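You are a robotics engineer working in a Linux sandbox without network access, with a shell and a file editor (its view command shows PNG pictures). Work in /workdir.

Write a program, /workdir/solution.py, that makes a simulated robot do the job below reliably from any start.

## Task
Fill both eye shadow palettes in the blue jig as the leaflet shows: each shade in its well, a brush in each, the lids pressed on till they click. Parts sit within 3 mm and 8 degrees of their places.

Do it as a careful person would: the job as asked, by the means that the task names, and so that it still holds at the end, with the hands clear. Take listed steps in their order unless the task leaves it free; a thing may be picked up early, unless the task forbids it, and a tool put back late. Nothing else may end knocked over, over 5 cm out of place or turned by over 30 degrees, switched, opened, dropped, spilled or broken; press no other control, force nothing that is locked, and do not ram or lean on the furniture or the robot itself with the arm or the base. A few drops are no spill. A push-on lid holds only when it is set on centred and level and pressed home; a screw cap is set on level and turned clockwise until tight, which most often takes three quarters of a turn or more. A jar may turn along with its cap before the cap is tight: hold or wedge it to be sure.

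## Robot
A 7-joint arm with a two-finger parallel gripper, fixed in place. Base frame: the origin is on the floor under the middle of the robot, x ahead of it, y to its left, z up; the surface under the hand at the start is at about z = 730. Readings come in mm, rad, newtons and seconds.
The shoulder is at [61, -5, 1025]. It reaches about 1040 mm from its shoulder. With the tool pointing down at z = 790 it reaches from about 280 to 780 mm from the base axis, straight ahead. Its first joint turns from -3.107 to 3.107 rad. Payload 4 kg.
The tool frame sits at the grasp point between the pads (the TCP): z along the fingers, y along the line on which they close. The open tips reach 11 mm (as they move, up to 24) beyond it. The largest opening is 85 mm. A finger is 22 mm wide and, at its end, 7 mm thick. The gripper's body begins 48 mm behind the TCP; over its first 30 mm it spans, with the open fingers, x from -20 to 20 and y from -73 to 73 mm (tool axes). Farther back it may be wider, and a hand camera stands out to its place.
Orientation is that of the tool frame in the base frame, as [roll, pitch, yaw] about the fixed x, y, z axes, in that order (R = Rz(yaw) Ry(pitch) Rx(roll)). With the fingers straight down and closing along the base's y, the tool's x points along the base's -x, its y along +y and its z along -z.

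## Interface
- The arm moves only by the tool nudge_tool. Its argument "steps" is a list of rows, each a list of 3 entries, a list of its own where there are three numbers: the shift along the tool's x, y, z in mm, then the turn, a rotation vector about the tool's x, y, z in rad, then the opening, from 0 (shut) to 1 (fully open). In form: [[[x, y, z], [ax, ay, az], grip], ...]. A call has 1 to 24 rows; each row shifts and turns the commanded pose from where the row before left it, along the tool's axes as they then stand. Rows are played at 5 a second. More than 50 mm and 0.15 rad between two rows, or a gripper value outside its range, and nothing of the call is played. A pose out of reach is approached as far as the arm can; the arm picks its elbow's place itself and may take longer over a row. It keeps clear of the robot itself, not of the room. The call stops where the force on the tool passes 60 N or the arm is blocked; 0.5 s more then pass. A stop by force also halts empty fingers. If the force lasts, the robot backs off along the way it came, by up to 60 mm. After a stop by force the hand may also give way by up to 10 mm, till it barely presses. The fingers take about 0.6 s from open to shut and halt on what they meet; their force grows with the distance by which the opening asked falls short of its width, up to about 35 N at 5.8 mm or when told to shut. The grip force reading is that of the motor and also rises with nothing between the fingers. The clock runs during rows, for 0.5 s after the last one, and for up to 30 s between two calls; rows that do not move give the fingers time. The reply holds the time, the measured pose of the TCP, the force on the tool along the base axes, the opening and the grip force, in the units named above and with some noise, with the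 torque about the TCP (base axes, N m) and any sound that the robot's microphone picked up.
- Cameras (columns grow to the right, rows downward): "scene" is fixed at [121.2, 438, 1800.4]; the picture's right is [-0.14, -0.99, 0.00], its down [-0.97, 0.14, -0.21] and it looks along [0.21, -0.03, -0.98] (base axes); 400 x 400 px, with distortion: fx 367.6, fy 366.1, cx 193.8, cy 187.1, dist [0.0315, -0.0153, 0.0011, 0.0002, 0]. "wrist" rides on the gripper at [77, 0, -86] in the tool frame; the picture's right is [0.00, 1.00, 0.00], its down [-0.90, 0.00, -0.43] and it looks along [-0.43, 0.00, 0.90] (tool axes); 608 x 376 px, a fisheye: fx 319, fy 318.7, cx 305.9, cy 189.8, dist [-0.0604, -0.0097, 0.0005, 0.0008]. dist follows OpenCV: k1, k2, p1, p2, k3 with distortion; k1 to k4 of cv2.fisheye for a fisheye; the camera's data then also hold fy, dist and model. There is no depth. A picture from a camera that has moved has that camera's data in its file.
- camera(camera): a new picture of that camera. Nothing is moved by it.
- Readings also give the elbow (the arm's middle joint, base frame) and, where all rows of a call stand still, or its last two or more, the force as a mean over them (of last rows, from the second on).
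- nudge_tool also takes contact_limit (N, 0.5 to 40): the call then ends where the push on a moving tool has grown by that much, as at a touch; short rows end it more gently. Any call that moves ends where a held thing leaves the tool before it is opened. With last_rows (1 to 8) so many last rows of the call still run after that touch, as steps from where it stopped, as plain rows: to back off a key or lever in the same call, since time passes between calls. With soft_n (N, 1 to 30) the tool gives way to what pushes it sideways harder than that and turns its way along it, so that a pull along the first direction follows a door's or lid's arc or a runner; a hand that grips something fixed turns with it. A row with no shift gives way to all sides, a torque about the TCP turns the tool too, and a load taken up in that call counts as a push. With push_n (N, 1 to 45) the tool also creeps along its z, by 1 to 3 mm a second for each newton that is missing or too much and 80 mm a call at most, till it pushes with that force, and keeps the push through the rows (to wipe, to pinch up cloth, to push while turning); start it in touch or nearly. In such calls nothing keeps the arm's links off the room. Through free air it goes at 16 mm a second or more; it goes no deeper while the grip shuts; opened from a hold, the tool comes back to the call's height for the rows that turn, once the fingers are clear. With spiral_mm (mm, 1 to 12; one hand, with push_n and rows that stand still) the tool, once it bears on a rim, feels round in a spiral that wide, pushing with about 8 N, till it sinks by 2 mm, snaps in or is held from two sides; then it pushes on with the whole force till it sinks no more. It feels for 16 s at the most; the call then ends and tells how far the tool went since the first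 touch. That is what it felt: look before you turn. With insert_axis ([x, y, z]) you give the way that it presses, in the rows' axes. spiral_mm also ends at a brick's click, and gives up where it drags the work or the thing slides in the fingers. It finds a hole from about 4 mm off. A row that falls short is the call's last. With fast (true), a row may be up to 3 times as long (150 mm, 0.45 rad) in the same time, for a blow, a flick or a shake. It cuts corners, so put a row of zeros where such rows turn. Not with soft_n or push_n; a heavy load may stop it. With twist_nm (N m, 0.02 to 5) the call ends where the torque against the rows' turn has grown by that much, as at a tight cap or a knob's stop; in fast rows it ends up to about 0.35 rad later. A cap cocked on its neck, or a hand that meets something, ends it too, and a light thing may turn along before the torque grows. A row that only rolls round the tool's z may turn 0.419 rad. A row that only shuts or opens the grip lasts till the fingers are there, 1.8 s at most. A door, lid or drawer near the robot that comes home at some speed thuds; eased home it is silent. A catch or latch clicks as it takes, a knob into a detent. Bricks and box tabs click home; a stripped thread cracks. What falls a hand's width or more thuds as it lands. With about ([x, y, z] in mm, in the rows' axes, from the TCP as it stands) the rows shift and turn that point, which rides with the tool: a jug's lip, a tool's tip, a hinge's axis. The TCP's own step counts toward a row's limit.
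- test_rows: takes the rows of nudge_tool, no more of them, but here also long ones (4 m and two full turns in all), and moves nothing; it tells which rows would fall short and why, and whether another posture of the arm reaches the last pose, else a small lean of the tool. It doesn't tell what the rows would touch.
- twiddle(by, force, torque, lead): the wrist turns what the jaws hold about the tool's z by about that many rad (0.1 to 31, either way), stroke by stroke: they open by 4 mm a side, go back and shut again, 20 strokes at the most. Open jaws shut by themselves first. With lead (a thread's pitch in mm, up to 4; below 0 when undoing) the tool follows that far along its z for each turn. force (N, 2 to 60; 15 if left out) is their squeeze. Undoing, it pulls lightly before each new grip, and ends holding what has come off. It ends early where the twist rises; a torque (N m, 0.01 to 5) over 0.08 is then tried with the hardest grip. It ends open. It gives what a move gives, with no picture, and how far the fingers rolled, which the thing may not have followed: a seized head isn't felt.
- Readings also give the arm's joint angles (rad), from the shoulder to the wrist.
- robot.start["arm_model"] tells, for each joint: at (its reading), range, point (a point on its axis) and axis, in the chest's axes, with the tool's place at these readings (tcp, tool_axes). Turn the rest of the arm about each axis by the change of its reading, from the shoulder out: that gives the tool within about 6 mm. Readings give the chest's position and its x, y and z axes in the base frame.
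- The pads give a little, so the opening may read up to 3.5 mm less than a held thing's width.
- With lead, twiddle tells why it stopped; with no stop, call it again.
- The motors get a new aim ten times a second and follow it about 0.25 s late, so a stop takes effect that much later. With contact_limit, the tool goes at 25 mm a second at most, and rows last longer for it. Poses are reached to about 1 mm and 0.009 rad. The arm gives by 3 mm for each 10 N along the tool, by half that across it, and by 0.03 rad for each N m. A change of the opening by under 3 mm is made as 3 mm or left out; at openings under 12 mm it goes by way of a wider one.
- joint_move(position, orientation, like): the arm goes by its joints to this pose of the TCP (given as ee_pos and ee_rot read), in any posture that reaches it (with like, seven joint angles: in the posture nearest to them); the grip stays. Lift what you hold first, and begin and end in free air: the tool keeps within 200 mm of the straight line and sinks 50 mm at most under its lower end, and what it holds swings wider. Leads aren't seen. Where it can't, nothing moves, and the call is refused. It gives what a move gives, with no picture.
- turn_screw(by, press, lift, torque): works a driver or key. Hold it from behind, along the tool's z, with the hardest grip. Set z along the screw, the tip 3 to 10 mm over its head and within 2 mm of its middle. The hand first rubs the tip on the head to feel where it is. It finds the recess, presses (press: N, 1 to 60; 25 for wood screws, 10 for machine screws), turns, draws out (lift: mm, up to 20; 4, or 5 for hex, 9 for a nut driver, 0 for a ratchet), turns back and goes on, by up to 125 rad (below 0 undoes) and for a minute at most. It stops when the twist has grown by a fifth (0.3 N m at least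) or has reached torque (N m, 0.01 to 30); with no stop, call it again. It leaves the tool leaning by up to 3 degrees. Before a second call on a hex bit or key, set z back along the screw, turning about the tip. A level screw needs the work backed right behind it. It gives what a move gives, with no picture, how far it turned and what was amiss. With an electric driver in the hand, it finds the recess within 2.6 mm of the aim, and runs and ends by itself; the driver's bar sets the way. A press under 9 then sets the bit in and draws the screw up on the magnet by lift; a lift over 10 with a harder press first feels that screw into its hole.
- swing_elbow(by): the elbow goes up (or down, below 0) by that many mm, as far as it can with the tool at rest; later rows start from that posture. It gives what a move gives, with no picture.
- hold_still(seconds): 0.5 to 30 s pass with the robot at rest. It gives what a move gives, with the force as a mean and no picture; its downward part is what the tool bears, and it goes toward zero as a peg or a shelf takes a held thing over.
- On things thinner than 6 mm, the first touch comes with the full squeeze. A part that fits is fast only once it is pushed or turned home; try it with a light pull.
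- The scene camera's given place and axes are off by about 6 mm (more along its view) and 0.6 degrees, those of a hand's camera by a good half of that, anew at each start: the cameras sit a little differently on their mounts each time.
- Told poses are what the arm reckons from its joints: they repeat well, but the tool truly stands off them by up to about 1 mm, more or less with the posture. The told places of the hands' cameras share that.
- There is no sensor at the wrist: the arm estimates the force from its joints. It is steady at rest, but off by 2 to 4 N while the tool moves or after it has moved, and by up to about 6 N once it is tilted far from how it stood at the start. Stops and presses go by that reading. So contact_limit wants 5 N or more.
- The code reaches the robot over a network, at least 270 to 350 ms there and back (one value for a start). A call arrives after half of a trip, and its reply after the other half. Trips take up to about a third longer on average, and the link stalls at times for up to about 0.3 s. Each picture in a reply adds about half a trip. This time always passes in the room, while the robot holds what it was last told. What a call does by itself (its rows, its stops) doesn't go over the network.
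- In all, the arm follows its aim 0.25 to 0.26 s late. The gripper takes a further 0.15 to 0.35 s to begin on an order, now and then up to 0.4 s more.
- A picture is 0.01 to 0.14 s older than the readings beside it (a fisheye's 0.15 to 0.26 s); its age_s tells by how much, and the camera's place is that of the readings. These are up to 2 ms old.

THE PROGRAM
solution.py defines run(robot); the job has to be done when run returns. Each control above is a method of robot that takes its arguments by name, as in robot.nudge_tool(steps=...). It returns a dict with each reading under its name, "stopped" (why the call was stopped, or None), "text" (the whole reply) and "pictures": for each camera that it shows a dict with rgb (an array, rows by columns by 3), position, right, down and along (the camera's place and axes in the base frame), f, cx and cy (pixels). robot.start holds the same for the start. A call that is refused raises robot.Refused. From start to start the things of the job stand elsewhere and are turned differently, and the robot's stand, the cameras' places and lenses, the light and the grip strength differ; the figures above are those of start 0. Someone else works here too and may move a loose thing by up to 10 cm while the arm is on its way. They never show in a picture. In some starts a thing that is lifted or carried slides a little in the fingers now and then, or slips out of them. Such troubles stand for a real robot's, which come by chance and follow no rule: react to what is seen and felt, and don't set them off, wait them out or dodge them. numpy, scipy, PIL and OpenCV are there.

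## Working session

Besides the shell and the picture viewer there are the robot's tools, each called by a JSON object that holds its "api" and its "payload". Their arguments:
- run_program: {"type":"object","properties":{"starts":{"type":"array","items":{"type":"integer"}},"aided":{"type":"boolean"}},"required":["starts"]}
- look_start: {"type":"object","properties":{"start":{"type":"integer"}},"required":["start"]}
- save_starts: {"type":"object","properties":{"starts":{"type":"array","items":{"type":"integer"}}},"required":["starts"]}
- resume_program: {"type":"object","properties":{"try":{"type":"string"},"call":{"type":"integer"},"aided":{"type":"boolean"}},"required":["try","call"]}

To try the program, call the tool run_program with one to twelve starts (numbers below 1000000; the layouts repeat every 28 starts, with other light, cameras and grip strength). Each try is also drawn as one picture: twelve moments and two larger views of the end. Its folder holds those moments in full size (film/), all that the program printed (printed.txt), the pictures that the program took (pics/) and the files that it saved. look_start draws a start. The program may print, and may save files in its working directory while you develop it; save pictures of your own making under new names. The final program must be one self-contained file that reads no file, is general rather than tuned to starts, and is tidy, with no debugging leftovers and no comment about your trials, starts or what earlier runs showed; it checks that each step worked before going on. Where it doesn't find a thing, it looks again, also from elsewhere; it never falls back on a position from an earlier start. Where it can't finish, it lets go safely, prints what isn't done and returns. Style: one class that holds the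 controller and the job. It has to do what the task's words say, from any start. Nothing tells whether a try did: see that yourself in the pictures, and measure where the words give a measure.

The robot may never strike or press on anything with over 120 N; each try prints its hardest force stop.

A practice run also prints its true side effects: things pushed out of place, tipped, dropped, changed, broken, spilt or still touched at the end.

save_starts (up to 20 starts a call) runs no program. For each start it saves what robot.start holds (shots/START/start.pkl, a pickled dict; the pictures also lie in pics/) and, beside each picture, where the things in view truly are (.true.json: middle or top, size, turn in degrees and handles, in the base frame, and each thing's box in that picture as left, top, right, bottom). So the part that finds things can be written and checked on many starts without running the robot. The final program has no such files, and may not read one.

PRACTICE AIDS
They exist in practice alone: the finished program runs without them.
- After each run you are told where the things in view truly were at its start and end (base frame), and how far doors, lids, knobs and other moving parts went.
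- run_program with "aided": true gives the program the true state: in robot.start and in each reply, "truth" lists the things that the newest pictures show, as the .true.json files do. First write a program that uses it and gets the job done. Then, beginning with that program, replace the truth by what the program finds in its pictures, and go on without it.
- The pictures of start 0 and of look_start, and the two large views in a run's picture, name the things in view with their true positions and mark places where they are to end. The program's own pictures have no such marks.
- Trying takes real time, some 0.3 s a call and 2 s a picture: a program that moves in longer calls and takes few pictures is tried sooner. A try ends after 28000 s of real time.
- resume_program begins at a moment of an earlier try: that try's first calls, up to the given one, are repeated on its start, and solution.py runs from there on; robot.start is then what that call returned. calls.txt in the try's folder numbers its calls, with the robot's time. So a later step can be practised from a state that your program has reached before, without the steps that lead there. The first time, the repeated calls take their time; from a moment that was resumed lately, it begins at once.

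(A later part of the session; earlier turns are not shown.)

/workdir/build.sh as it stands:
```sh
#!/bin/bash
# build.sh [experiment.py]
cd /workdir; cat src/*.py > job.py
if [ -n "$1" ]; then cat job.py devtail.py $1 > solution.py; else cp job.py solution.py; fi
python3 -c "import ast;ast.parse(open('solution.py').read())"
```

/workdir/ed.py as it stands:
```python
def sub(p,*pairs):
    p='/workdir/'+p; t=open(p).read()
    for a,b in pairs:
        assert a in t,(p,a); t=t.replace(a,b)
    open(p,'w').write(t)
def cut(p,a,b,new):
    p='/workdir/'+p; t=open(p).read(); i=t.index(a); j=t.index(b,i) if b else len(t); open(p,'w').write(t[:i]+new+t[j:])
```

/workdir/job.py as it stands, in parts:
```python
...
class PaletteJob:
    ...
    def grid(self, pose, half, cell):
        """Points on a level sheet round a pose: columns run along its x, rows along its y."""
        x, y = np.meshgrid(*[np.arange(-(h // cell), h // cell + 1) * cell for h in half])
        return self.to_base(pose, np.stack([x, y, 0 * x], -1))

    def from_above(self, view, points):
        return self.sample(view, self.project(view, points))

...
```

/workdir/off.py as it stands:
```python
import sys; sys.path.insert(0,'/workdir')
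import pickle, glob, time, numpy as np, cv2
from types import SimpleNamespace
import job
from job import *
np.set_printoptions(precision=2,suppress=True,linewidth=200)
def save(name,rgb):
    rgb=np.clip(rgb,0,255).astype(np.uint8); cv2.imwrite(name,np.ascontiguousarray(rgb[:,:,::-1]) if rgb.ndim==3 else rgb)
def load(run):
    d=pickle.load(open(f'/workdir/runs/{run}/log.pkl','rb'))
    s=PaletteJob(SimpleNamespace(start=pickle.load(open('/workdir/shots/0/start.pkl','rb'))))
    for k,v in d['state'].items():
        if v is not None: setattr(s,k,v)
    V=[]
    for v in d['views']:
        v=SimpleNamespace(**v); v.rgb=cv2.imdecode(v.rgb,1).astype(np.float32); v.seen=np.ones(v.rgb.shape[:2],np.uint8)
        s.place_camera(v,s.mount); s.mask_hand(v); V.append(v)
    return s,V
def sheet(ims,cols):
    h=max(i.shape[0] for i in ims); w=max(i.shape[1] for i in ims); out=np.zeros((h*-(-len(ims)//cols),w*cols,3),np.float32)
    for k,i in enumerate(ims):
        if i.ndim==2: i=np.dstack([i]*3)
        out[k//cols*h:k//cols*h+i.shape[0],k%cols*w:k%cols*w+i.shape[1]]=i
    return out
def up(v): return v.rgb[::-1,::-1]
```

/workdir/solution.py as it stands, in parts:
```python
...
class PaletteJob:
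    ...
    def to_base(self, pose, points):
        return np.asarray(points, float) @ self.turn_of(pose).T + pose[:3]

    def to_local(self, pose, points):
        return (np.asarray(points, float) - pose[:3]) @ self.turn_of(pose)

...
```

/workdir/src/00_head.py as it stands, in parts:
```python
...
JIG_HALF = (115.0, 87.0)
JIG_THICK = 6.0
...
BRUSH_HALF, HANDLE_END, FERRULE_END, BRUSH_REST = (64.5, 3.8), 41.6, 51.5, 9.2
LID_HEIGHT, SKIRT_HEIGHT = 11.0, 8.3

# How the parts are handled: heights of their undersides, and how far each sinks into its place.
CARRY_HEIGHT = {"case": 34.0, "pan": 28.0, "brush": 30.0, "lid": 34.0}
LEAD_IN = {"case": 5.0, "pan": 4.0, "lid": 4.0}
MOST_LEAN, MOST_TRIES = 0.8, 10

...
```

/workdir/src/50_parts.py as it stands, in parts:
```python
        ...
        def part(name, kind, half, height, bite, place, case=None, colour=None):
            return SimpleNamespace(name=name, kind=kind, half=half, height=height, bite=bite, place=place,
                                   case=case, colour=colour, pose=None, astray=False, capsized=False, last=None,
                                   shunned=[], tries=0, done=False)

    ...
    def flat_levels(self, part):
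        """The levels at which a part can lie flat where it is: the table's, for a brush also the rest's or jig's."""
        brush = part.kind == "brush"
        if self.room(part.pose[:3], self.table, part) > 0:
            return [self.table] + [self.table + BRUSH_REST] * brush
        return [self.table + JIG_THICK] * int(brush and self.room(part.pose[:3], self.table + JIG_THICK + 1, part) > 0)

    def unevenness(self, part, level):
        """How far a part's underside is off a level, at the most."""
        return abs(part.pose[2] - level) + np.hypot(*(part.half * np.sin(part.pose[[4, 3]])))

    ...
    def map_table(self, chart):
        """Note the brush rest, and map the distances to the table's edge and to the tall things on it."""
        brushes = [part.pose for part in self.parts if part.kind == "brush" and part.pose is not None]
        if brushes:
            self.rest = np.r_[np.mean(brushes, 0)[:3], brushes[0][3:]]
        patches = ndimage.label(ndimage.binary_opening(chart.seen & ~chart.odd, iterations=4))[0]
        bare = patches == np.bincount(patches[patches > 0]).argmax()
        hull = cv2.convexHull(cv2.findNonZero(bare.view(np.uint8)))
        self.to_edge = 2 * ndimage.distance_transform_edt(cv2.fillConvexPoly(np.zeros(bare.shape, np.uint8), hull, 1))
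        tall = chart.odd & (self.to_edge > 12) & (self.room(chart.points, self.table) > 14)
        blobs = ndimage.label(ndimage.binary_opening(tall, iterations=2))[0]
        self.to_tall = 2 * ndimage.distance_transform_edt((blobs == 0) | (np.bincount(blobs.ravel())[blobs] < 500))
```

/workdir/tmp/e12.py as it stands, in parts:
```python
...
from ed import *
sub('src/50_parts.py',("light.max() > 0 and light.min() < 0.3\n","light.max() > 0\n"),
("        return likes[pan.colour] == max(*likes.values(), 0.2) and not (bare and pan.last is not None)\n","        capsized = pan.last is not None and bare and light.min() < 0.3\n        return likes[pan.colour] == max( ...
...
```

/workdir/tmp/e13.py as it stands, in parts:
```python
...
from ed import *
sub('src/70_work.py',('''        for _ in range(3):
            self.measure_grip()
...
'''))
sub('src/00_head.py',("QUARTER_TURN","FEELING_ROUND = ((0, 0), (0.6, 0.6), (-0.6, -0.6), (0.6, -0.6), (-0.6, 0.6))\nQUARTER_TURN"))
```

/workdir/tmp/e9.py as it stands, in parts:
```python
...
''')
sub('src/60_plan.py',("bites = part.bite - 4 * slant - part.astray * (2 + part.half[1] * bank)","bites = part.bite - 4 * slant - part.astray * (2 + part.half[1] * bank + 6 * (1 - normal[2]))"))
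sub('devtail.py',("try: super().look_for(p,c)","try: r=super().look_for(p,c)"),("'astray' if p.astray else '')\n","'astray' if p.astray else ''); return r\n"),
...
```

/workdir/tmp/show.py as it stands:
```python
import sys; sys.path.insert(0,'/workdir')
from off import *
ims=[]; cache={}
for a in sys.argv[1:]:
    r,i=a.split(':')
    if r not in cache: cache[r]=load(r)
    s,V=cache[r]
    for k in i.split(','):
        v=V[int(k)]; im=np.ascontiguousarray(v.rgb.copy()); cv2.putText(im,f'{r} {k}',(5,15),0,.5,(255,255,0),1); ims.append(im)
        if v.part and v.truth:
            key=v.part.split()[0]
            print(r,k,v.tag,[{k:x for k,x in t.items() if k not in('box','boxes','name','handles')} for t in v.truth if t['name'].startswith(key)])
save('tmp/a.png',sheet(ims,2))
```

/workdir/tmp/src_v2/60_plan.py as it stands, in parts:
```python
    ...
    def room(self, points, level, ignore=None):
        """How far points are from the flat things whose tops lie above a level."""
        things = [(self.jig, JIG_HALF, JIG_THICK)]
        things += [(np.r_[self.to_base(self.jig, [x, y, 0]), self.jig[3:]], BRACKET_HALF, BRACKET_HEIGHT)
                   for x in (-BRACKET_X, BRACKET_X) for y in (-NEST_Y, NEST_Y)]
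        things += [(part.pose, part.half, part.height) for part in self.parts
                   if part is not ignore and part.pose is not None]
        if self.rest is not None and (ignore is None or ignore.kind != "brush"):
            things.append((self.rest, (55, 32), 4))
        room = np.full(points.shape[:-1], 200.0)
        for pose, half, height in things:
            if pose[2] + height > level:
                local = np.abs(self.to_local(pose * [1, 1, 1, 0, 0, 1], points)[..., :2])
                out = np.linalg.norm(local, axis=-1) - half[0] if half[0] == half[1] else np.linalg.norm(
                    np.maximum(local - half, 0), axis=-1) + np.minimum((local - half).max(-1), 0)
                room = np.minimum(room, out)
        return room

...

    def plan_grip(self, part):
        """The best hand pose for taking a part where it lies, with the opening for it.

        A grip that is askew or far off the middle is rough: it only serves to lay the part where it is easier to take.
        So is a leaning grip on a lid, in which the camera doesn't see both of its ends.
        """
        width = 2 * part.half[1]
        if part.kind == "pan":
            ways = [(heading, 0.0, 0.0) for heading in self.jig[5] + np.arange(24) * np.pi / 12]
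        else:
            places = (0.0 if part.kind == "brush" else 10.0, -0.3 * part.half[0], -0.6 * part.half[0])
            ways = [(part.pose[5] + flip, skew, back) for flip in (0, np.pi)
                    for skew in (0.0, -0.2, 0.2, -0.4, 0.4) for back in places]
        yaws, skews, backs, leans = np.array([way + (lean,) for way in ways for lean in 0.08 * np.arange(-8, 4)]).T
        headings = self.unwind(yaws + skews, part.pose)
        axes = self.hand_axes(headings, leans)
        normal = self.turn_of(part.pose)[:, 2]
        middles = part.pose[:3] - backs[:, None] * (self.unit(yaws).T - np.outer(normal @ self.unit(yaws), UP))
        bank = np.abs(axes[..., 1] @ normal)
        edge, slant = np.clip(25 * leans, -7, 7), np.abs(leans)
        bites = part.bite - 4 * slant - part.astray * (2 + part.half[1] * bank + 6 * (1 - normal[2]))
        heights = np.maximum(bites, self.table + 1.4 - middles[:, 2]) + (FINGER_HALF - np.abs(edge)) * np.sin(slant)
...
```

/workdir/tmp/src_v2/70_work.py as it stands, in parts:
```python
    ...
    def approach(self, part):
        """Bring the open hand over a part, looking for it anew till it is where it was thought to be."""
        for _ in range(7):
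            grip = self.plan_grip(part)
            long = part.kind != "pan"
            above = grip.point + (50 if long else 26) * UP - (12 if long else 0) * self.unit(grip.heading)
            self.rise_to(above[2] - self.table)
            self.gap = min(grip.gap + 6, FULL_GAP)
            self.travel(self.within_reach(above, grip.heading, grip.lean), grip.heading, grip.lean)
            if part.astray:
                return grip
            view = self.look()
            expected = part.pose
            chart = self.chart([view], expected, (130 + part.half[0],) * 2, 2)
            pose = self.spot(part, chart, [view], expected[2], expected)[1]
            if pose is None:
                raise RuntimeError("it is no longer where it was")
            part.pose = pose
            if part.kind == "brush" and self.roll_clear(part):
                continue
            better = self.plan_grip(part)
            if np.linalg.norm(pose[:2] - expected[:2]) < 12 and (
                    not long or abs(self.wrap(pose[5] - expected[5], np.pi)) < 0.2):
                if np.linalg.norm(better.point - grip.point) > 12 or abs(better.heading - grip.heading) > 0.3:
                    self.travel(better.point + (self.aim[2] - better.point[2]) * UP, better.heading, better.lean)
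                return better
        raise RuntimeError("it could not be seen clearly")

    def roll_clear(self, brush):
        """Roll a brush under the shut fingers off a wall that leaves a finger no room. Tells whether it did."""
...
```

```bash
cd /workdir && ./st.py 027_start24 027_start3 027_start7 | cut -c1-300; grep -n -i "force on\|passed\|60 N\|blocked" runs/027_start24/trace.txt | cut -c1-330; grep "stopped in\|stopped" runs/027_start24/trace.txt | sed 's/.*\] stopped/stopped/' | sed 's/row [0-9]*//' | cut -c1-45 | sort | uniq -c
```

```text
== 027_start24
blackC       !shift 22 m13(18.1,-14.4,-0.9 t-0,0 s0.79) T7.1
blackC       m15(-0.0,-0.3,-0.8 t0,-0 s0.86) m16(-0.3,0.2,0.3 t-0,0 s0.79) T3.3 b17(-0.0,-0.1,0.0 t0,0 s0.70)
whiteC       !shift 35 m19(0.0,0.0,0.0 t0,0 s0.00) !FAIL it is not in the fingers
whiteC       !look_for 20 [48,446,731,0,0,-38] m24(0.2,0.6,-1.6 t0,-1 s0.75) m25(-0.2,-0.6,0.9 t-0,0 s0.78) T3.1 b26(-0.2,0.5,0.0 t0,0 s0.83)
green        T1.1 !FAIL a move was stopped (stopped in row 9: the held thing left t
green        !look_for 31 [345,474,742,0,-1,-45] astray
teal         T-1.4 !FAIL a move was stopped (stopped in row 9: the held thing left t
teal         !look_for 35 [377,444,746,0,-1,-45] astray l0.00R T8.0
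pink         T-1.1 !FAIL a move was stopped (stopped in row 6: the held thing left t
pink         !look_for 61 [335,337,746,0,-1,-45] astray l0.00R T7.6
brush blackC !shift -7.0 m74(5.7,-4.1,-0.0 t0,-0 s0.86) m75(0.1,0.1,0.0 t0,0 s0.83) b76(0.7,0.7,0.0 t0,0 s0.92)
brush whiteC !shift 30.0 T4.3 !FAIL it is not in the fingers
brush whiteC !look_for 78 [261,264,740,0,0,-35] m82(0.0,-0.1,-0.1 t0,-0 s0.85) m83(0.0,0.3,-0.0 t-0,1 s0.91) b84(0.1,0.6,0.0 t0,0 s0.93)
lid blackC   !shift -30 m88(22.7,-21.0,0.3 t0,-1 s0.91) T0.8 !FAIL a move was stopped (stopped in row 2: the held thing left t
lid blackC   !look_for 89 [448,467,731,0,0,-46] l0.00R !FAIL it is not in the fingers
lid blackC   !look_for 93 [584,282,731,0,0,-43] m97(-0.3,0.2,-0.2 t0,-1 s1.00) m98(0.1,-0.1,-0.1 t-0,0 s1.00) T4.9 b99(-0.3,-0.2,0.0 t0,0 s0.95) T6.8 !click True
lid whiteC   !shift -55 m103(-15.0,54.7,-0.5 t0,0 s0.99) T7.5
lid whiteC   m105(0.1,0.0,-0.2 t0,1 s0.97) m106(-0.2,-0.2,-0.3 t-0,0 s0.99) T4.8 b107(0.3,-0.3,0.0 t0,0 s0.92) T6.9 !click True
== 027_start3
blackC       !shift -55 m13(41.3,-38.2,-0.8 t0,-0 s0.85) T6.8
blackC       m15(0.6,-0.1,-0.8 t-0,-0 s0.88) m16(-0.1,0.0,-0.1 t-0,-0 s0.91) T3.3 b17(-0.3,0.2,0.0 t0,0 s0.80)
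whiteC       !shift 22 m19(15.6,-15.5,-1.9 t0,1 s0.69) T5.4
whiteC       m21(0.3,0.7,-1.5 t0,-1 s0.73) m22(0.4,1.0,1.1 t-0,1 s0.85) T4.0 b23(0.7,0.1,0.0 t0,0 s0.80)
brush blackC !shift 17.5 m61(8.1,-15.3,0.0 t0,0 s0.81) m62(-0.1,-0.3,0.0 t-0,-0 s0.74) b63(-0.1,0.6,0.0 t0,0 s0.92)
brush whiteC !shift -7.0 m65(-3.0,6.3,-0.1 t0,0 s0.88) m66(0.1,0.0,0.0 t0,-0 s0.87) b67(-0.4,0.0,0.0 t0,0 s0.94)
lid blackC   l0.24R T8.6
lid blackC   m72(0.8,-0.3,-0.3 t0,-0 s0.97) m73(-0.1,-0.1,-0.1 t0,-0 s1.00) T4.9 b74(0.2,0.5,0.0 t0,0 s0.98) T7.0 !click True
lid whiteC   !shift -30 m78(22.0,-22.3,-0.1 t0,-0 s0.91) T7.4
lid whiteC   m80(0.1,-0.1,-0.4 t0,-0 s0.90) m81(0.2,-0.2,-0.3 t-0,-0 s0.98) T4.5 b82(0.3,-0.4,0.0 t0,0 s0.90) T6.8 !click True
== 027_start7
blackC       !shift 22 m13(-14.1,16.1,-0.5 t0,-0 s0.85) m14(-0.1,-0.0,0.1 t0,0 s0.88) T3.5 b15(0.0,-0.2,0.0 t0,0 s0.84)
whiteC       !shift 35 m17(24.6,-26.4,-1.4 t0,1 s0.71) T5.8
whiteC       m19(-0.0,-0.2,-0.3 t0,0 s0.77) m20(0.9,0.1,-0.5 t0,0 s0.68) T3.5 b21(-0.4,0.2,0.0 t0,0 s0.77)
brush blackC !shift -7.0 m59(-3.7,6.0,-0.1 t-0,0 s0.90) m60(0.1,0.2,0.0 t-0,-1 s0.90) b61(-0.1,0.6,0.0 t0,0 s0.94)
brush whiteC !shift 30.0 m63(14.8,-26.0,-0.0 t0,0 s0.94) T19.5
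brush whiteC m65(-4.4,4.3,0.4 t-0,-8 s0.69) m66(0.2,0.1,0.1 t-0,-0 s0.74) b67(-1.9,0.9,0.0 t0,0 s0.89)
lid blackC   l-0.40R l-0.32R T7.8
lid blackC   m72(-0.2,0.1,0.1 t0,-1 s0.90) m73(0.1,-0.1,-0.0 t-0,0 s1.00) T5.3 b74(0.8,-0.2,0.0 t0,0 s0.96) T6.8 !click True
lid whiteC   l76(-2.2,1.4,0.0 t0,0 s0.93) l76(-1.7,0.9,0.0 t0,0 s0.93) !shift -55 m78(-12.0,54.4,-0.7 t0,-0 s1.00) T7.3
lid whiteC   m80(0.0,-0.4,0.1 t-0,1 s0.97) m81(0.2,0.1,-0.2 t0,0 s0.95) T5.2 b82(0.2,0.5,0.0 t0,0 s0.95) T6.7 !click True
8:  mv 22.5 [340.5, 403.09, 734.14] h -44.83 l 0.0 err [0.4, -0.59, 12.66] [0.11, 0.0] F [-1.4, -1.4, 1.4] o 85.1 0.4 q [1.06, 0.82, 0.16, 1.7, -0.2, 0.63, 1.57] stopped in row 19: the force on the tool changed by as much as was ask 
48:  mv 105.2 [81.52, 552.26, 744.21] h -44.9 l -0.01 err [-0.72, -0.36, 7.09] [-0.4, 0.19] F [-1.4, -2.3, 4.4] o 56.0 38.7 q [1.7, 0.92, 0.31, 1.47, -0.35, 0.8, 1.09] stopped in row 20: the force on the tool changed by as much as was ask 
73:  mv 139.9 [377.76, 428.27, 753.59] h -224.76 l 0.0 err [-0.26, -0.07, 3.31] [0.24, -0.08] F [-1.6, -2.8, 1.2] o 56.0 39.3 q [1.46, 1.07, 0.99, 1.56, -0.99, 1.07, -0.98] stopped in row 16: the force on the tool changed by as much as was ask 
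124:  mv 242.2 [300.46, 378.35, 754.34] h -44.64 l -0.0 err [0.04, 0.55, 3.06] [-0.08, 0.03] F [-0.7, -0.5, 1.7] o 56.0 38.7 q [0.67, 0.82, -0.51, 1.83, 0.62, 0.65, 0.81] stopped in row 16: the force on the tool changed by as much as was ask 
149:  mv 271.4 [323.59, 494.33, 765.42] h -44.31 l 0.02 err [0.11, 0.07, 4.58] [-0.41, -0.24] F [0.6, -1.1, 3.2] o 25.6 39.4 q [0.81, 0.97, -0.52, 1.4, 0.56, 0.93, 0.88] stopped in row 14: the force on the tool changed by as much as was ask 
210:  mv 381.1 [499.43, 329.72, 747.11] h -44.5 l -0.02 err [0.27, 0.78, 7.99] [0.0, 0.09] F [-1.4, -0.2, 0.2] o 25.6 39.1 q [0.34, 0.98, -0.55, 1.44, 0.58, 0.88, 1.31] stopped in row 20: the force on the tool changed by as much as was ask 
230:  mv 405.7 [366.78, 452.51, 765.72] h -44.31 l 0.01 err [-0.08, -0.21, 4.18] [-0.3, -0.08] F [-0.4, -0.1, 1.3] o 25.6 39.0 q [0.7, 0.94, -0.52, 1.46, 0.55, 0.89, 0.98] stopped in row 15: the force on the tool changed by as much as was ask 
253:  mv 436.8 [387.85, 431.69, 766.02] h -44.31 l 0.02 err [0.05, 0.41, 3.88] [-0.35, -0.37] F [-1.3, -2.8, 1.6] o 25.9 38.0 q [0.64, 0.94, -0.52, 1.48, 0.56, 0.88, 1.02] stopped in row 15: the force on the tool changed by as much as was ask 
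275:  mv 464.6 [409.37, 410.52, 765.31] h -44.31 l 0.02 err [0.53, 0.38, 4.49] [0.22, 0.1] F [0.0, -1.0, 1.7] o 25.9 39.0 q [0.58, 0.93, -0.52, 1.49, 0.57, 0.88, 1.07] stopped in row 15: the force on the tool changed by as much as was ask 
298:  mv 492.2 [431.4, 389.31, 765.71] h -44.08 l 0.0 err [0.3, -0.01, 6.19] [0.1, -0.18] F [-2.4, -2.0, 2.1] o 25.9 39.2 q [0.5, 0.93, -0.55, 1.5, 0.57, 0.87, 1.13] stopped in row 12: the force on the tool changed by as much as was ask 
320:  mv 518.8 [260.68, 430.52, 766.22] h -44.57 l 0.01 err [-0.28, 0.08, 4.38] [0.19, 0.09] F [-1.6, -1.3, 1.8] o 25.6 39.0 q [0.82, 0.83, -0.5, 1.74, 0.57, 0.73, 0.74] stopped in row 14: the force on the tool changed by as much as was ask 
347:  mv 551.1 [281.9, 410.09, 765.91] h -44.57 l 0.02 err [0.2, 0.11, 4.19] [0.07, 0.03] F [-0.4, 0.5, 3.7] o 25.9 37.8 q [0.78, 0.81, -0.48, 1.76, 0.57, 0.72, 0.79] stopped in row 13: the force on the tool changed by as much as was ask 
367:  mv 577.7 [303.68, 388.59, 766.12] h -44.67 l -0.07 err [0.32, -0.09, 4.18] [-0.11, 0.15] F [-1.3, -1.5, 3.8] o 25.6 38.9 q [0.6, 0.81, -0.56, 1.81, 0.55, 0.66, 0.91] stopped in row 11: the force on the tool changed by as much as was ask 
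404:  mv 642.0 [425.72, 254.93, 747.22] h -44.62 l -0.01 err [0.28, -0.13, 7.58] [0.12, 0.2] F [-0.5, -0.9, 1.0] o 25.6 39.1 q [0.23, 0.84, -0.57, 1.84, 0.68, 0.67, 1.17] stopped in row 20: the force on the tool changed by as much as was ask 
425:  mv 667.1 [324.89, 367.63, 766.21] h -44.56 l 0.02 err [-0.29, -0.13, 4.29] [0.07, 0.18] F [-3.0, -1.2, 2.2] o 25.6 38.5 q [0.61, 0.8, -0.54, 1.82, 0.65, 0.7, 0.84] stopped in row 14: the force on the tool changed by as much as was ask 
446:  mv 691.0 [345.42, 347.39, 765.99] h -44.68 l 0.02 err [-0.32, -0.09, 4.01] [0.07, -0.13] F [-1.8, -1.1, 3.8] o 25.6 39.0 q [0.53, 0.8, -0.55, 1.83, 0.65, 0.7, 0.9] stopped in row 14: the force on the tool changed by as much as was ask 
467:  mv 717.9 [367.88, 325.23, 766.01] h -44.57 l 0.0 err [-0.38, -0.03, 3.99] [0.07, -0.12] F [-1.2, -1.1, -0.3] o 25.9 38.2 q [0.45, 0.8, -0.56, 1.83, 0.64, 0.69, 0.99] stopped in row 15: the force on the tool changed by as much as was ask 
512:  mv 759.3 [286.94, 260.58, 763.99] h -35.54 l 0.0 err [0.96, 1.62, 4.31] [0.45, 0.17] F [0.4, 0.0, 2.3] o 0.0 31.4 q [0.48, 0.68, -0.53, 2.17, 0.77, 0.48, 0.92] stopped in row 1: the force on the tool passed its limit at 123 N (the 
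632:  mv 976.9 [364.51, 441.48, 761.29] h -44.5 l -0.01 err [-0.01, 0.52, 4.91] [-0.11, 0.33] F [-0.3, 0.2, 0.8] o 56.0 38.0 q [0.57, 1.0, -0.72, 1.49, 0.74, 0.94, 0.85] stopped in row 14: the force on the tool changed by as much as was ask 
639:  mv 988.3 [370.94, 435.11, 771.36] h -44.5 l 0.0 err [-0.14, 0.09, 6.84] [-0.22, -0.23] F [-1.2, -0.5, 1.1] o 0.0 28.9 q [0.56, 0.97, -0.72, 1.5, 0.73, 0.96, 0.87] stopped in row 18: the force on the tool changed by as much as was ask 
672:  mv 1022.8 [211.88, 570.98, 744.71] h -44.92 l -0.0 err [-0.48, 0.92, 7.49] [-0.2, 0.15] F [-2.4, -2.8, 1.1] o 56.0 38.9 q [1.0, 1.08, -0.65, 1.26, 0.68, 1.01, 0.6] stopped in row 21: the force on the tool changed by as much as was ask 
695:  mv 1050.3 [300.67, 378.6, 760.75] h -44.65 l -0.01 err [0.23, 0.3, 4.85] [-0.02, 0.38] F [-1.6, -0.3, 2.6] o 56.0 38.7 q [0.58, 0.85, -0.65, 1.83, 0.74, 0.73, 0.71] stopped in row 14: the force on the tool changed by as much as was ask 
702:  mv 1061.4 [307.61, 371.56, 771.36] h -44.65 l 0.0 err [-0.31, -0.06, 6.94] [-0.02, 0.29] F [-1.8, 0.1, 2.6] o 0.0 28.9 q [0.56, 0.82, -0.66, 1.83, 0.72, 0.76, 0.74] stopped in row 15: the force on the tool changed by as much as was ask 
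      4 FAIL a move was stopped (stopped in : the hel
     22 stopped in : the force on the tool changed by
      1 stopped in : the force on the tool passed its
      4 stopped in : the held thing left the tool; th
```

```bash
cd /workdir && sed -n 498,522p runs/027_start24/trace.txt | cut -c1-400; grep -n -B3 -A3 "759\.[0-9]" runs/027_start24/calls.txt | cut -c1-260; python3 tmp/show.py 027_start24:77,78,79,80
```

```text
  fit [76] brush [361.13, 425.01, 743.16] [0.0, 0.0, 315.67] moved [0.73, 0.71, 0.0] share 0.92
BRING brush of the white case
  grip [264.41, 277.14, 763.99] -35.79 0.0 19.6 False
  mv 750.9 [254.68, 284.16, 813.99] h -35.79 l 0.0 err [0.12, 0.84, 0.01] [0.12, 0.29] F [-1.6, -0.4, 1.3] o 25.6 0.0 q [0.5, 0.58, -0.65, 2.14, 0.63, 0.61, 0.92]  
LOOK 77 approach<approach<pick
  fit [77] brush [262.55, 278.01, 739.86] [0.0, 0.0, -35.54] moved [-0.44, -0.54, 0.0] share 0.88
  fit [77] brush [365.86, 426.34, 739.86] [0.0, 0.0, -44.37] moved [3.56, 1.38, 0.0] share 0.75
  fit [77] brush [297.69, 252.91, 739.86] [0.0, 0.0, -35.56] moved [-6.53, 3.76, 0.0] share 0.43
  fit [77] brush [262.53, 278.02, 739.86] [0.0, 0.0, -35.54] moved [-1.88, 0.88, 0.0] share 0.88
  fit [77] brush [262.53, 278.02, 739.86] [0.0, 0.0, -35.54] moved [-0.02, 0.01, 0.0] share 0.88
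  grip [262.53, 278.02, 763.99] -35.54 0.0 19.6 False
NOTE shift 30.0
  mv 755.1 [286.94, 260.58, 774.59] h -35.54 l 0.0 err [0.26, 0.72, 0.91] [-0.13, 0.29] F [-1.4, -0.8, 1.6] o 19.5 0.1 q [0.46, 0.66, -0.55, 2.17, 0.74, 0.5, 0.93]  
  mv 757.8 [286.94, 260.58, 763.99] h -35.54 l 0.0 err [-0.94, -0.68, -0.39] [0.22, -0.0] F [-1.1, -2.2, 2.3] o 19.5 0.1 q [0.48, 0.69, -0.52, 2.18, 0.77, 0.47, 0.92]  
  mv 759.3 [286.94, 260.58, 763.99] h -35.54 l 0.0 err [0.96, 1.62, 4.31] [0.45, 0.17] F [0.4, 0.0, 2.3] o 0.0 31.4 q [0.48, 0.68, -0.53, 2.17, 0.77, 0.48, 0.92] stopped in row 1: the force on the tool passed its limit at 123 N (the 
FAIL it is not in the fingers
  mv 762.0 [287.9, 262.2, 768.3] h -35.54 l 0.0 err [0.0, -0.1, 0.2] [0.33, 0.17] F [0.5, -0.1, 2.5] o 8.0 0.1 q [0.47, 0.68, -0.53, 2.18, 0.77, 0.48, 0.92]  
  mv 763.0 [287.9, 262.2, 810.66] h -35.54 l 0.0 err [-0.3, -0.7, 0.94] [0.39, 0.29] F [-1.8, -2.1, 1.2] o 8.0 0.0 q [0.38, 0.59, -0.66, 2.15, 0.65, 0.6, 1.02]  
BRING brush of the white case
  mv 764.0 [287.9, 262.2, 840.66] h -35.54 l 0.0 err [-0.6, -0.2, 0.14] [0.39, 0.17] F [0.5, -1.2, 0.9] o 8.0 0.0 q [0.31, 0.53, -0.74, 2.12, 0.57, 0.69, 1.09]  
  mv 766.0 [288.13, 262.14, 840.66] h -16.44 l 0.0 err [-0.63, -0.34, 0.04] [0.42, 0.17] F [-1.4, 0.2, 1.3] o 84.8 0.1 q [0.25, 0.56, -0.83, 2.12, 0.64, 0.72, 1.36]  
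LOOK 78 look_round<look_for<look_for
  mv 771.8 [288.13, 262.14, 840.66] h -131.03 l 0.0 err [0.17, -0.44, 0.64] [0.53, -0.17] F [-1.6, -1.1, 2.7] o 84.8 0.1 q [0.65, 0.43, -0.27, 2.12, 0.21, 0.61, -0.2]  
LOOK 79 look_round<look_for<look_for
  mv 777.7 [288.13, 262.14, 840.66] h -245.62 l 0.0 err [-0.13, -0.44, 0.24] [0.3, 0.29] F [-0.5, -1.1, 1.1] o 84.8 0.1 q [1.07, 0.41, 0.29, 2.14, -0.2, 0.6, -1.78]  
427-427 752.5 s camera
428-428 755.1 s nudge_tool
429-429 757.8 s nudge_tool
430:430 759.3 s nudge_tool
431-431 760.6 s hold_still
432-432 762.0 s nudge_tool
433-433 763.0 s nudge_tool
027_start24 77 approach<approach<pick []
027_start24 78 look_round<look_for<look_for []
027_start24 79 look_round<look_for<look_for []
027_start24 80 look_round<look_for<look_for []
```

View /workdir/tmp/a.png

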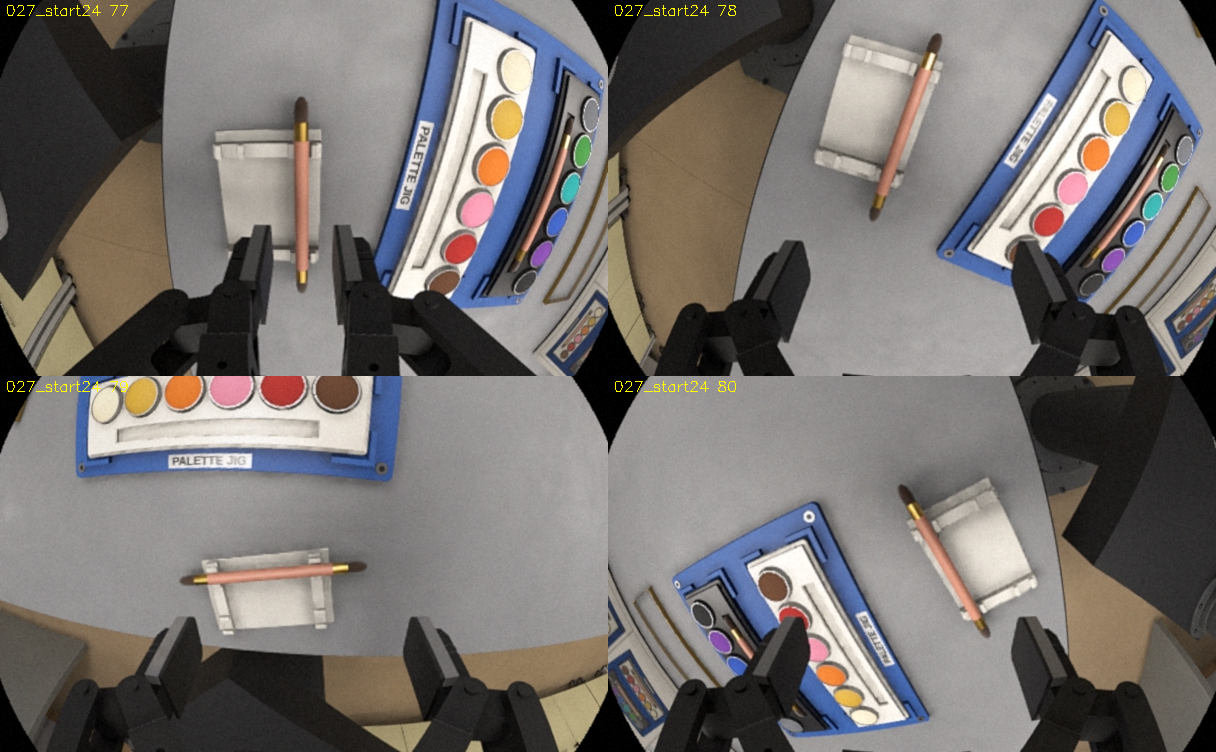

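```bash
cd /workdir && python3 - <<'E'
import json,glob
seen=set()
for f in sorted(glob.glob('shots/*/*.true.json')+glob.glob('shots/*/pics/*.true.json')):
    d=json.load(open(f)); d=d if isinstance(d,list) else d.get('things',d)
    for t in d:
        if t['name'] not in seen: seen.add(t['name']); print({k:v for k,v in t.items() if k!='box'}) if 'shadow' not in t['name'] else 0
E
cat > tmp/t32.py <<'E'
import sys; sys.path.insert(0,'/workdir')
from off import *
ims=[]
for r,k in (('027_start24',77),('027_start3',60),('027_start7',58),('027_start7',64)):
    s,V=load(r); v=V[k]; print(v.tag,s.rest,s.table)
    for z in (3,10):
        pose=s.rest.copy(); pose[2]=s.table+z
        im=np.ascontiguousarray(s.from_above(v,s.grid(pose,(70,45),0.25))[0])
        for x in range(-60,61,10): cv2.line(im,(280+4*x,0),(280+4*x,12 if x else 25),(255,0,0),1)
        for y in range(-40,41,10): cv2.line(im,(0,180+4*y),(12 if y else 25,180+4*y),(255,0,0),1)
        ims.append(im)
save('tmp/a.png',sheet(ims,2))
E
python3 tmp/t32.py
```

```text
{'name': 'white palette case', 'centre': [121.0, 548.0, 735.0], 'size': [192.0, 56.0, 10.0], 'yaw': -42.0, 'tilt': 0, 'foot_top_z': [730.0, 740.0]}
{'name': 'double-ended brush', 'centre': [291.0, 330.0, 743.0], 'size': [130.0, 8.0, 8.0], 'yaw': -50.0, 'tilt': 11, 'foot_top_z': [738.0, 748.0]}
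{'name': 'black palette case', 'centre': [174.0, 624.0, 735.0], 'size': [192.0, 56.0, 10.0], 'yaw': -44.0, 'tilt': 0, 'foot_top_z': [730.0, 740.0]}
{'name': 'clear palette lid', 'centre': [245.0, 512.0, 736.0], 'size': [192.0, 56.0, 11.0], 'yaw': -38.0, 'tilt': 0, 'foot_top_z': [730.0, 741.0]}
approach<approach<pick [252.53 260.97 739.86   0.     0.    -0.62] 730.6576419653936
approach<approach<pick [276.62 243.42 739.51   0.     0.     2.03] 730.3147202383112
approach<approach<pick [263.61 316.87 740.34   0.     0.     2.11] 731.1437865734875
approach<approach<pick [263.61 316.87 740.34   0.     0.     2.11] 731.1437865734875
```

View /workdir/tmp/a.png

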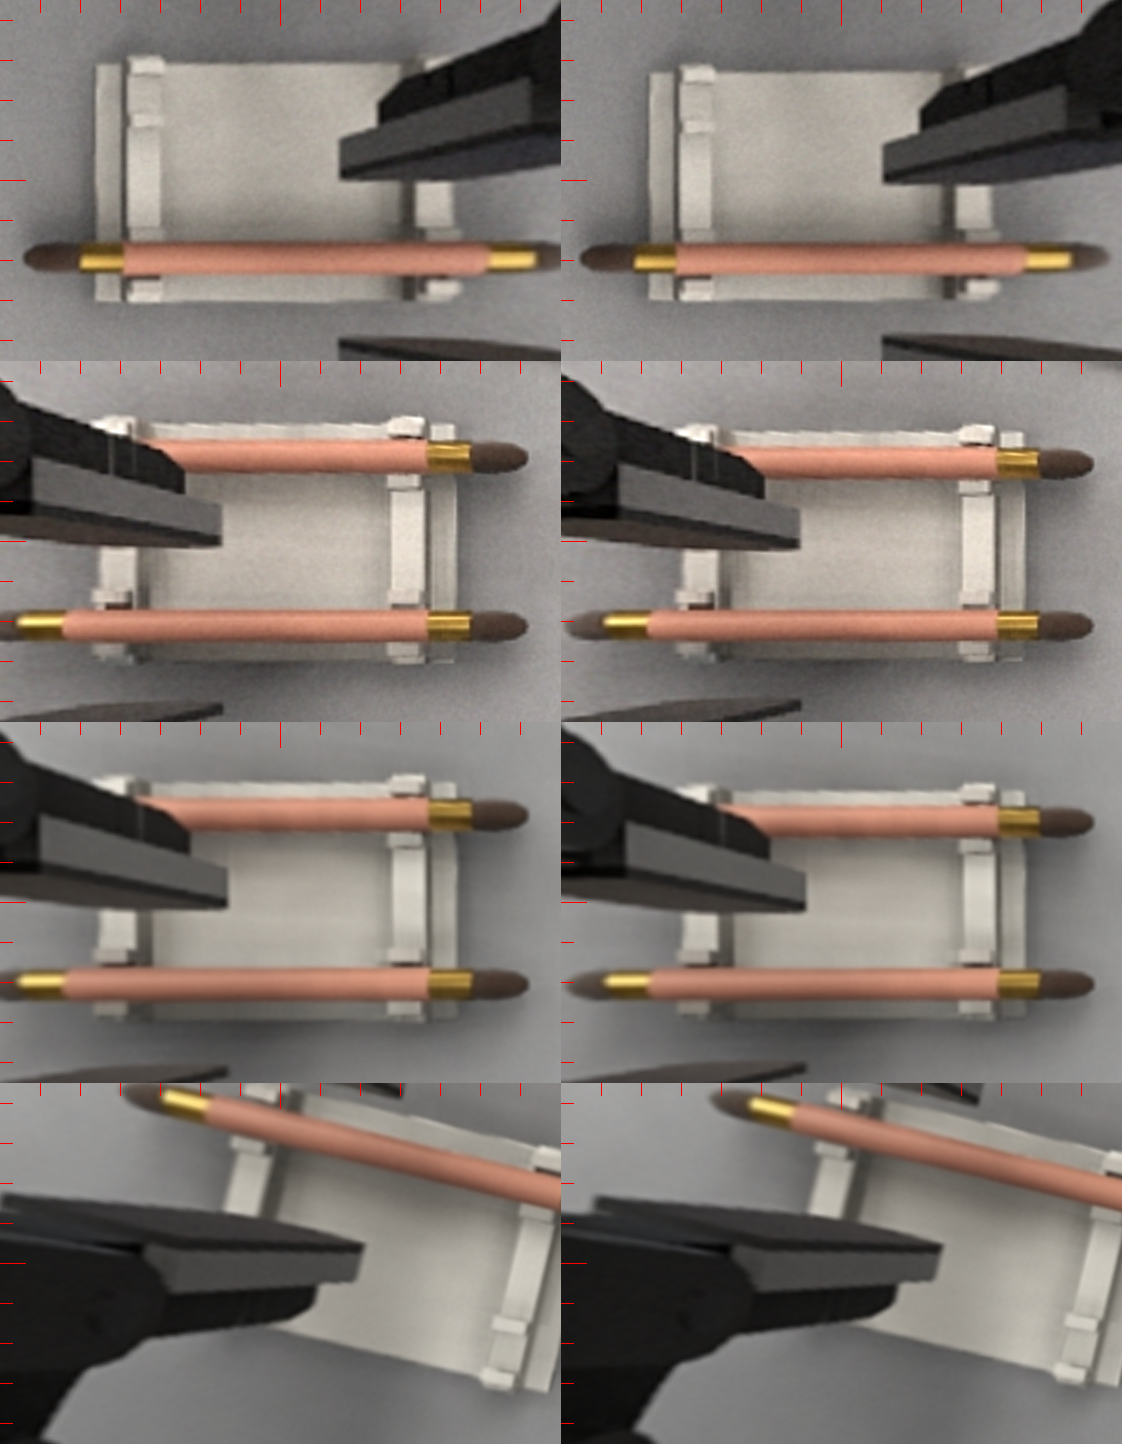

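```bash
cd /workdir && python3 - <<'E'
from ed import *
sub('src/00_head.py',
("""LID_HEIGHT, SKIRT_HEIGHT = 11.0, 8.3
""","""LID_HEIGHT, SKIRT_HEIGHT = 11.0, 8.3

# The brush rest, with some margin: a base with two rails across it.
REST_HALF, REST_THICK = (52.0, 32.0), 5.0
RAIL_X, RAIL_HALF, RAIL_HEIGHT = 35.0, (5.0, 32.0), 14.0
"""))
sub('src/60_plan.py',
("""        if self.rest is not None and (ignore is None or ignore.kind != "brush"):
            things.append((self.rest, (55, 32), 4))
""","""        if self.rest is not None:
            things.append((self.rest, REST_HALF, REST_THICK))
            things += [(np.r_[self.to_base(self.rest, [x, 0, 0]), self.rest[3:]], RAIL_HALF, RAIL_HEIGHT)
                       for x in (-RAIL_X, RAIL_X)]
"""),
("""            ways = [(part.pose[5] + flip, skew, back) for flip in (0, np.pi)
                    for skew in (0.0, -0.2, 0.2, -0.4, 0.4) for back in places]
""","""            ways = [(part.pose[5] + flip, skew, back) for flip in (0, np.pi)
                    for skew in (0.0, -0.2, 0.2, -0.4, 0.4) for back in (places[:1] if self.on_rest(part) else places)]
"""),
("""    def plan_grip(self, part):
""","""    def on_rest(self, part):
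        \"\"\"Whether a part is a brush on the rest, where the fingers have room only between the rails.\"\"\"
        return part.kind == "brush" and not part.astray and abs(part.pose[2] - self.table - BRUSH_REST) < 1

    def plan_grip(self, part):
"""))
sub('src/50_parts.py',
("self.rest = np.r_[np.mean(brushes, 0)[:3], brushes[0][3:]]","self.rest = np.r_[np.mean(brushes, 0)[:2], self.table, brushes[0][3:]]"))
cut('src/50_parts.py','        brush = part.kind == "brush"\n        if self.room(part.pose[:3], self.table, part) > 0:','    def unevenness',
"""        heights = [0.0]
        if part.kind == "brush":
            on_jig = (np.abs(self.to_local(self.jig, part.pose[:3])[:2]) < JIG_HALF).all()
            heights.append(JIG_THICK if on_jig else BRUSH_REST)
        return [level for level in np.add(self.table, heights) if self.room(part.pose[:3], level + 0.5, part) > 0]

""")
sub('src/70_work.py',
('if part.kind == "brush" and self.roll_clear(part):','if part.kind == "brush" and not self.on_rest(part) and self.roll_clear(part):'))
E
./build.sh; awk 'length>120' solution.py; grep -n "self.rest\|BRUSH_REST" solution.py; cat exp5.py exp8.py exp9.py; for r in runs/02[345]_*; do awk '/^BRING/{b=($0~/brush/)} b&&/^  grip/{print $(NF-2), $NF}' $r/trace.txt; done | sort | uniq -c
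```

```text
43:BRUSH_HALF, HANDLE_END, FERRULE_END, BRUSH_REST = (64.5, 3.8), 41.6, 51.5, 9.2
104:        self.jig = self.rest = self.to_tall = self.to_edge = self.held = None
759:                part.pose = self.spot(part, chart, views, self.table + BRUSH_REST * (part.kind == "brush"))[1]
825:            heights.append(JIG_THICK if on_jig else BRUSH_REST)
855:            self.rest = np.r_[np.mean(brushes, 0)[:2], self.table, brushes[0][3:]]
873:        if self.rest is not None:
874:            things.append((self.rest, REST_HALF, REST_THICK))
875:            things += [(np.r_[self.to_base(self.rest, [x, 0, 0]), self.rest[3:]], RAIL_HALF, RAIL_HEIGHT)
934:        return part.kind == "brush" and not part.astray and abs(part.pose[2] - self.table - BRUSH_REST) < 1
class Drop(Dev):
    """test harness: lets each chosen part go once on its way, somewhere over or near the jig"""
    def carry(s,pose):
        p=s.held.part
        if s.left.get(p.name,0)>0 and np.linalg.norm(pose[:2]-s.goal_of(p)[:2])<1:
            s.left[p.name]-=1
            r=s.rng; g=s.to_local(s.jig,pose[:3])
            if p.kind=='pan': xy=[r.uniform(-110,120),r.uniform(-90,90)]
            elif p.kind=='brush': xy=[r.uniform(-25,25),r.uniform(-100,g[1])]
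            else: xy=[r.uniform(-130,-5),g[1]+r.uniform(-25,45)]
            at=np.r_[s.to_base(s.jig,xy+[0]),0,0,pose[5]+r.normal(0,.2)]
            way=s.unit(s.jig[5]+{'pan':np.pi+r.normal(0,.6),'brush':np.pi/2}.get(p.kind,0))
            at[:3]-=35*way
            super().carry(at)
            s.gap=s.opening+8
            s.move(s.aim+90*way)
            s.say('NOTE DROP',np.round(xy).tolist())
            raise RuntimeError('test drop')
        super().carry(pose)
    def look_for(s,p,c):
        r=super().look_for(p,c)
        key=p.name.replace(' pan',' eye').replace(' case',' pal') if p.kind in('pan','case') else 'double' if p.kind=='brush' else '?'
        T=[t for v in s.log[-3:] for t in v.truth if t['name'].startswith(key)]
        if T:
            t=min(T,key=lambda t:np.hypot(*(np.array(t['centre'][:2])-(c if p.pose is None else p.pose)[:2])))
            e='' if p.pose is None else (s.to_base(p.pose,[0,0,p.height/2])-t['centre']).round().astype(int).tolist()
            s.say('NOTE true',s.to_local(s.jig,t['centre']).round().astype(int).tolist(),'tilt',t['tilt'],'err',e)
        return r
def run(robot):
    s=Drop(robot); s.rng=np.random.default_rng(int(abs(robot.start['ee_pos'][0]*10))+SEED); s.left={p.name:1 for p in s.parts}
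    import builtins; pr=builtins.print
    globals()['print']=lambda *a,**k: pr(*a,**k) if k or not str(a[0]).startswith('The ') else None
    try: s.run()
    finally: s.dump()
SEED=0
class Drop(Dev):
    """test harness: lets each chosen part go once on its way, somewhere over or near the jig"""
    def carry(s,pose):
        p=s.held.part
        if s.left.get(p.name,0)>0 and np.linalg.norm(pose[:2]-s.goal_of(p)[:2])<1:
            s.left[p.name]-=1
            r=s.rng; g=s.to_local(s.jig,pose[:3])
            if p.kind=='pan': xy=[r.uniform(-110,120),r.uniform(-90,90)]
            elif p.kind=='brush': xy=[r.uniform(-25,25),r.uniform(-14,14) if s.left[p.name]==2 else r.uniform(-100,max(g[1],-30))]
            else: xy=[r.uniform(-130,-5),g[1]+r.uniform(-25,45)]
            at=np.r_[s.to_base(s.jig,xy+[0]),0,0,pose[5]+r.normal(0,.2)]
            way=s.unit(s.jig[5]+{'pan':np.pi+r.normal(0,.6),'brush':np.pi/2}.get(p.kind,0))
            at[:3]-=35*way
            super().carry(at)
            s.gap=s.opening+8
            s.move(s.aim+90*way)
            s.say('NOTE DROP',np.round(xy).tolist())
            raise RuntimeError('test drop')
        super().carry(pose)
    def look_for(s,p,c):
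        r=super().look_for(p,c)
        key=p.name.replace(' pan',' eye').replace(' case',' pal') if p.kind in('pan','case') else 'double' if p.kind=='brush' else '?'
        T=[t for v in s.log[-3:] for t in v.truth if t['name'].startswith(key)]
        if T:
            t=min(T,key=lambda t:np.hypot(*(np.array(t['centre'][:2])-(c if p.pose is None else p.pose)[:2])))
            e='' if p.pose is None else (s.to_base(p.pose,[0,0,p.height/2])-t['centre']).round().astype(int).tolist()
            s.say('NOTE true',s.to_local(s.jig,t['centre']).round().astype(int).tolist(),'tilt',t['tilt'],'err',e)
        return r
def run(robot):
    s=Drop(robot); s.rng=np.random.default_rng(int(abs(robot.start['ee_pos'][0]*10))+SEED); s.left={p.name:3 for p in s.parts if p.kind=="brush"}
    import builtins; pr=builtins.print
    globals()['print']=lambda *a,**k: pr(*a,**k) if k or not str(a[0]).startswith('The ') else None
    try: s.run()
    finally: s.dump()
SEED=0
class Drop(Dev):
    def carry(s,pose):
        p=s.held.part
        if s.left.get(p.name) and np.linalg.norm(pose[:2]-s.goal_of(p)[:2])<1:
            xy=list(s.left[p.name].pop(0))
            at=np.r_[s.to_base(s.jig,xy+[0]),0,0,pose[5]+s.rng.normal(0,.08)]
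            way=s.unit(s.jig[5]+np.pi/2)
            at[:3]-=35*way
            super().carry(at)
            s.gap=s.opening+8
            s.move(s.aim+90*way)
            s.say('NOTE DROP',np.round(xy).tolist())
            raise RuntimeError('test drop')
        super().carry(pose)
    def roll_clear(s,b):
        T=[t for t in s.log[-1].truth if t['name'].startswith('double')]
        t=min(T,key=lambda t:np.hypot(*(np.array(t['centre'][:2])-b.pose[:2]))) if T else dict(centre=[0,0,0])
        a=s.to_local(s.jig,b.pose[:3]).round(1).tolist()
        r=super().roll_clear(b); s.say('NOTE roll',r,a,s.to_local(s.jig,t['centre']).round().astype(int).tolist()); return r
    def set_up(s): return True
def run(robot):
    d=pickle.load(open('/workdir/runs/021_start44/log.pkl','rb'))
    st=dict(pickle.load(open('/workdir/shots/0/start.pkl','rb'))); st.update(robot.start)
    class R:
        start=st
        def __getattr__(s,k): return getattr(robot,k)
    s=Drop(R()); s.rng=np.random.default_rng(1)
    for k,v in d['state'].items():
        if k!='parts': setattr(s,k,v)
    s.heading=s.unwind(s.heading_and_lean(s.axes,0)[0],s.tcp); s.adopt_pose(True)
    for p in s.parts:
        p.pose=d['views'][55]['poses'][p.name]; p.done=p.kind in('case','pan')
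        if p.pose is None: p.last=np.r_[s.tcp,0,0,0]
    s.left={'brush of the black case':[(0,-8),(10,-15)],'brush of the white case':[(0,-104),(0,-112),(20,-10)]}
    global MOST_TRIES; MOST_TRIES=14
    try: s.run()
    finally: s.dump()
     88 0.0 False
```

```bash
cd /workdir && sed -e "s/s.left={p.name:1 for p in s.parts}/s.left={p.name:2 if p.kind=='brush' else 1 for i,p in enumerate(s.parts) if p.kind!='pan' or i%3==0}/" -e "s/r.uniform(-100,g\[1\])/r.uniform(-150,g[1])/" -e 's/^SEED=0/SEED=5/' exp5.py > exp11.py && ./build.sh exp11.py && tail -8 solution.py
```

```text
        return r
def run(robot):
    s=Drop(robot); s.rng=np.random.default_rng(int(abs(robot.start['ee_pos'][0]*10))+SEED); s.left={p.name:2 if p.kind=='brush' else 1 for i,p in enumerate(s.parts) if p.kind!='pan' or i%3==0}
    import builtins; pr=builtins.print
    globals()['print']=lambda *a,**k: pr(*a,**k) if k or not str(a[0]).startswith('The ') else None
    try: s.run()
    finally: s.dump()
SEED=5
```

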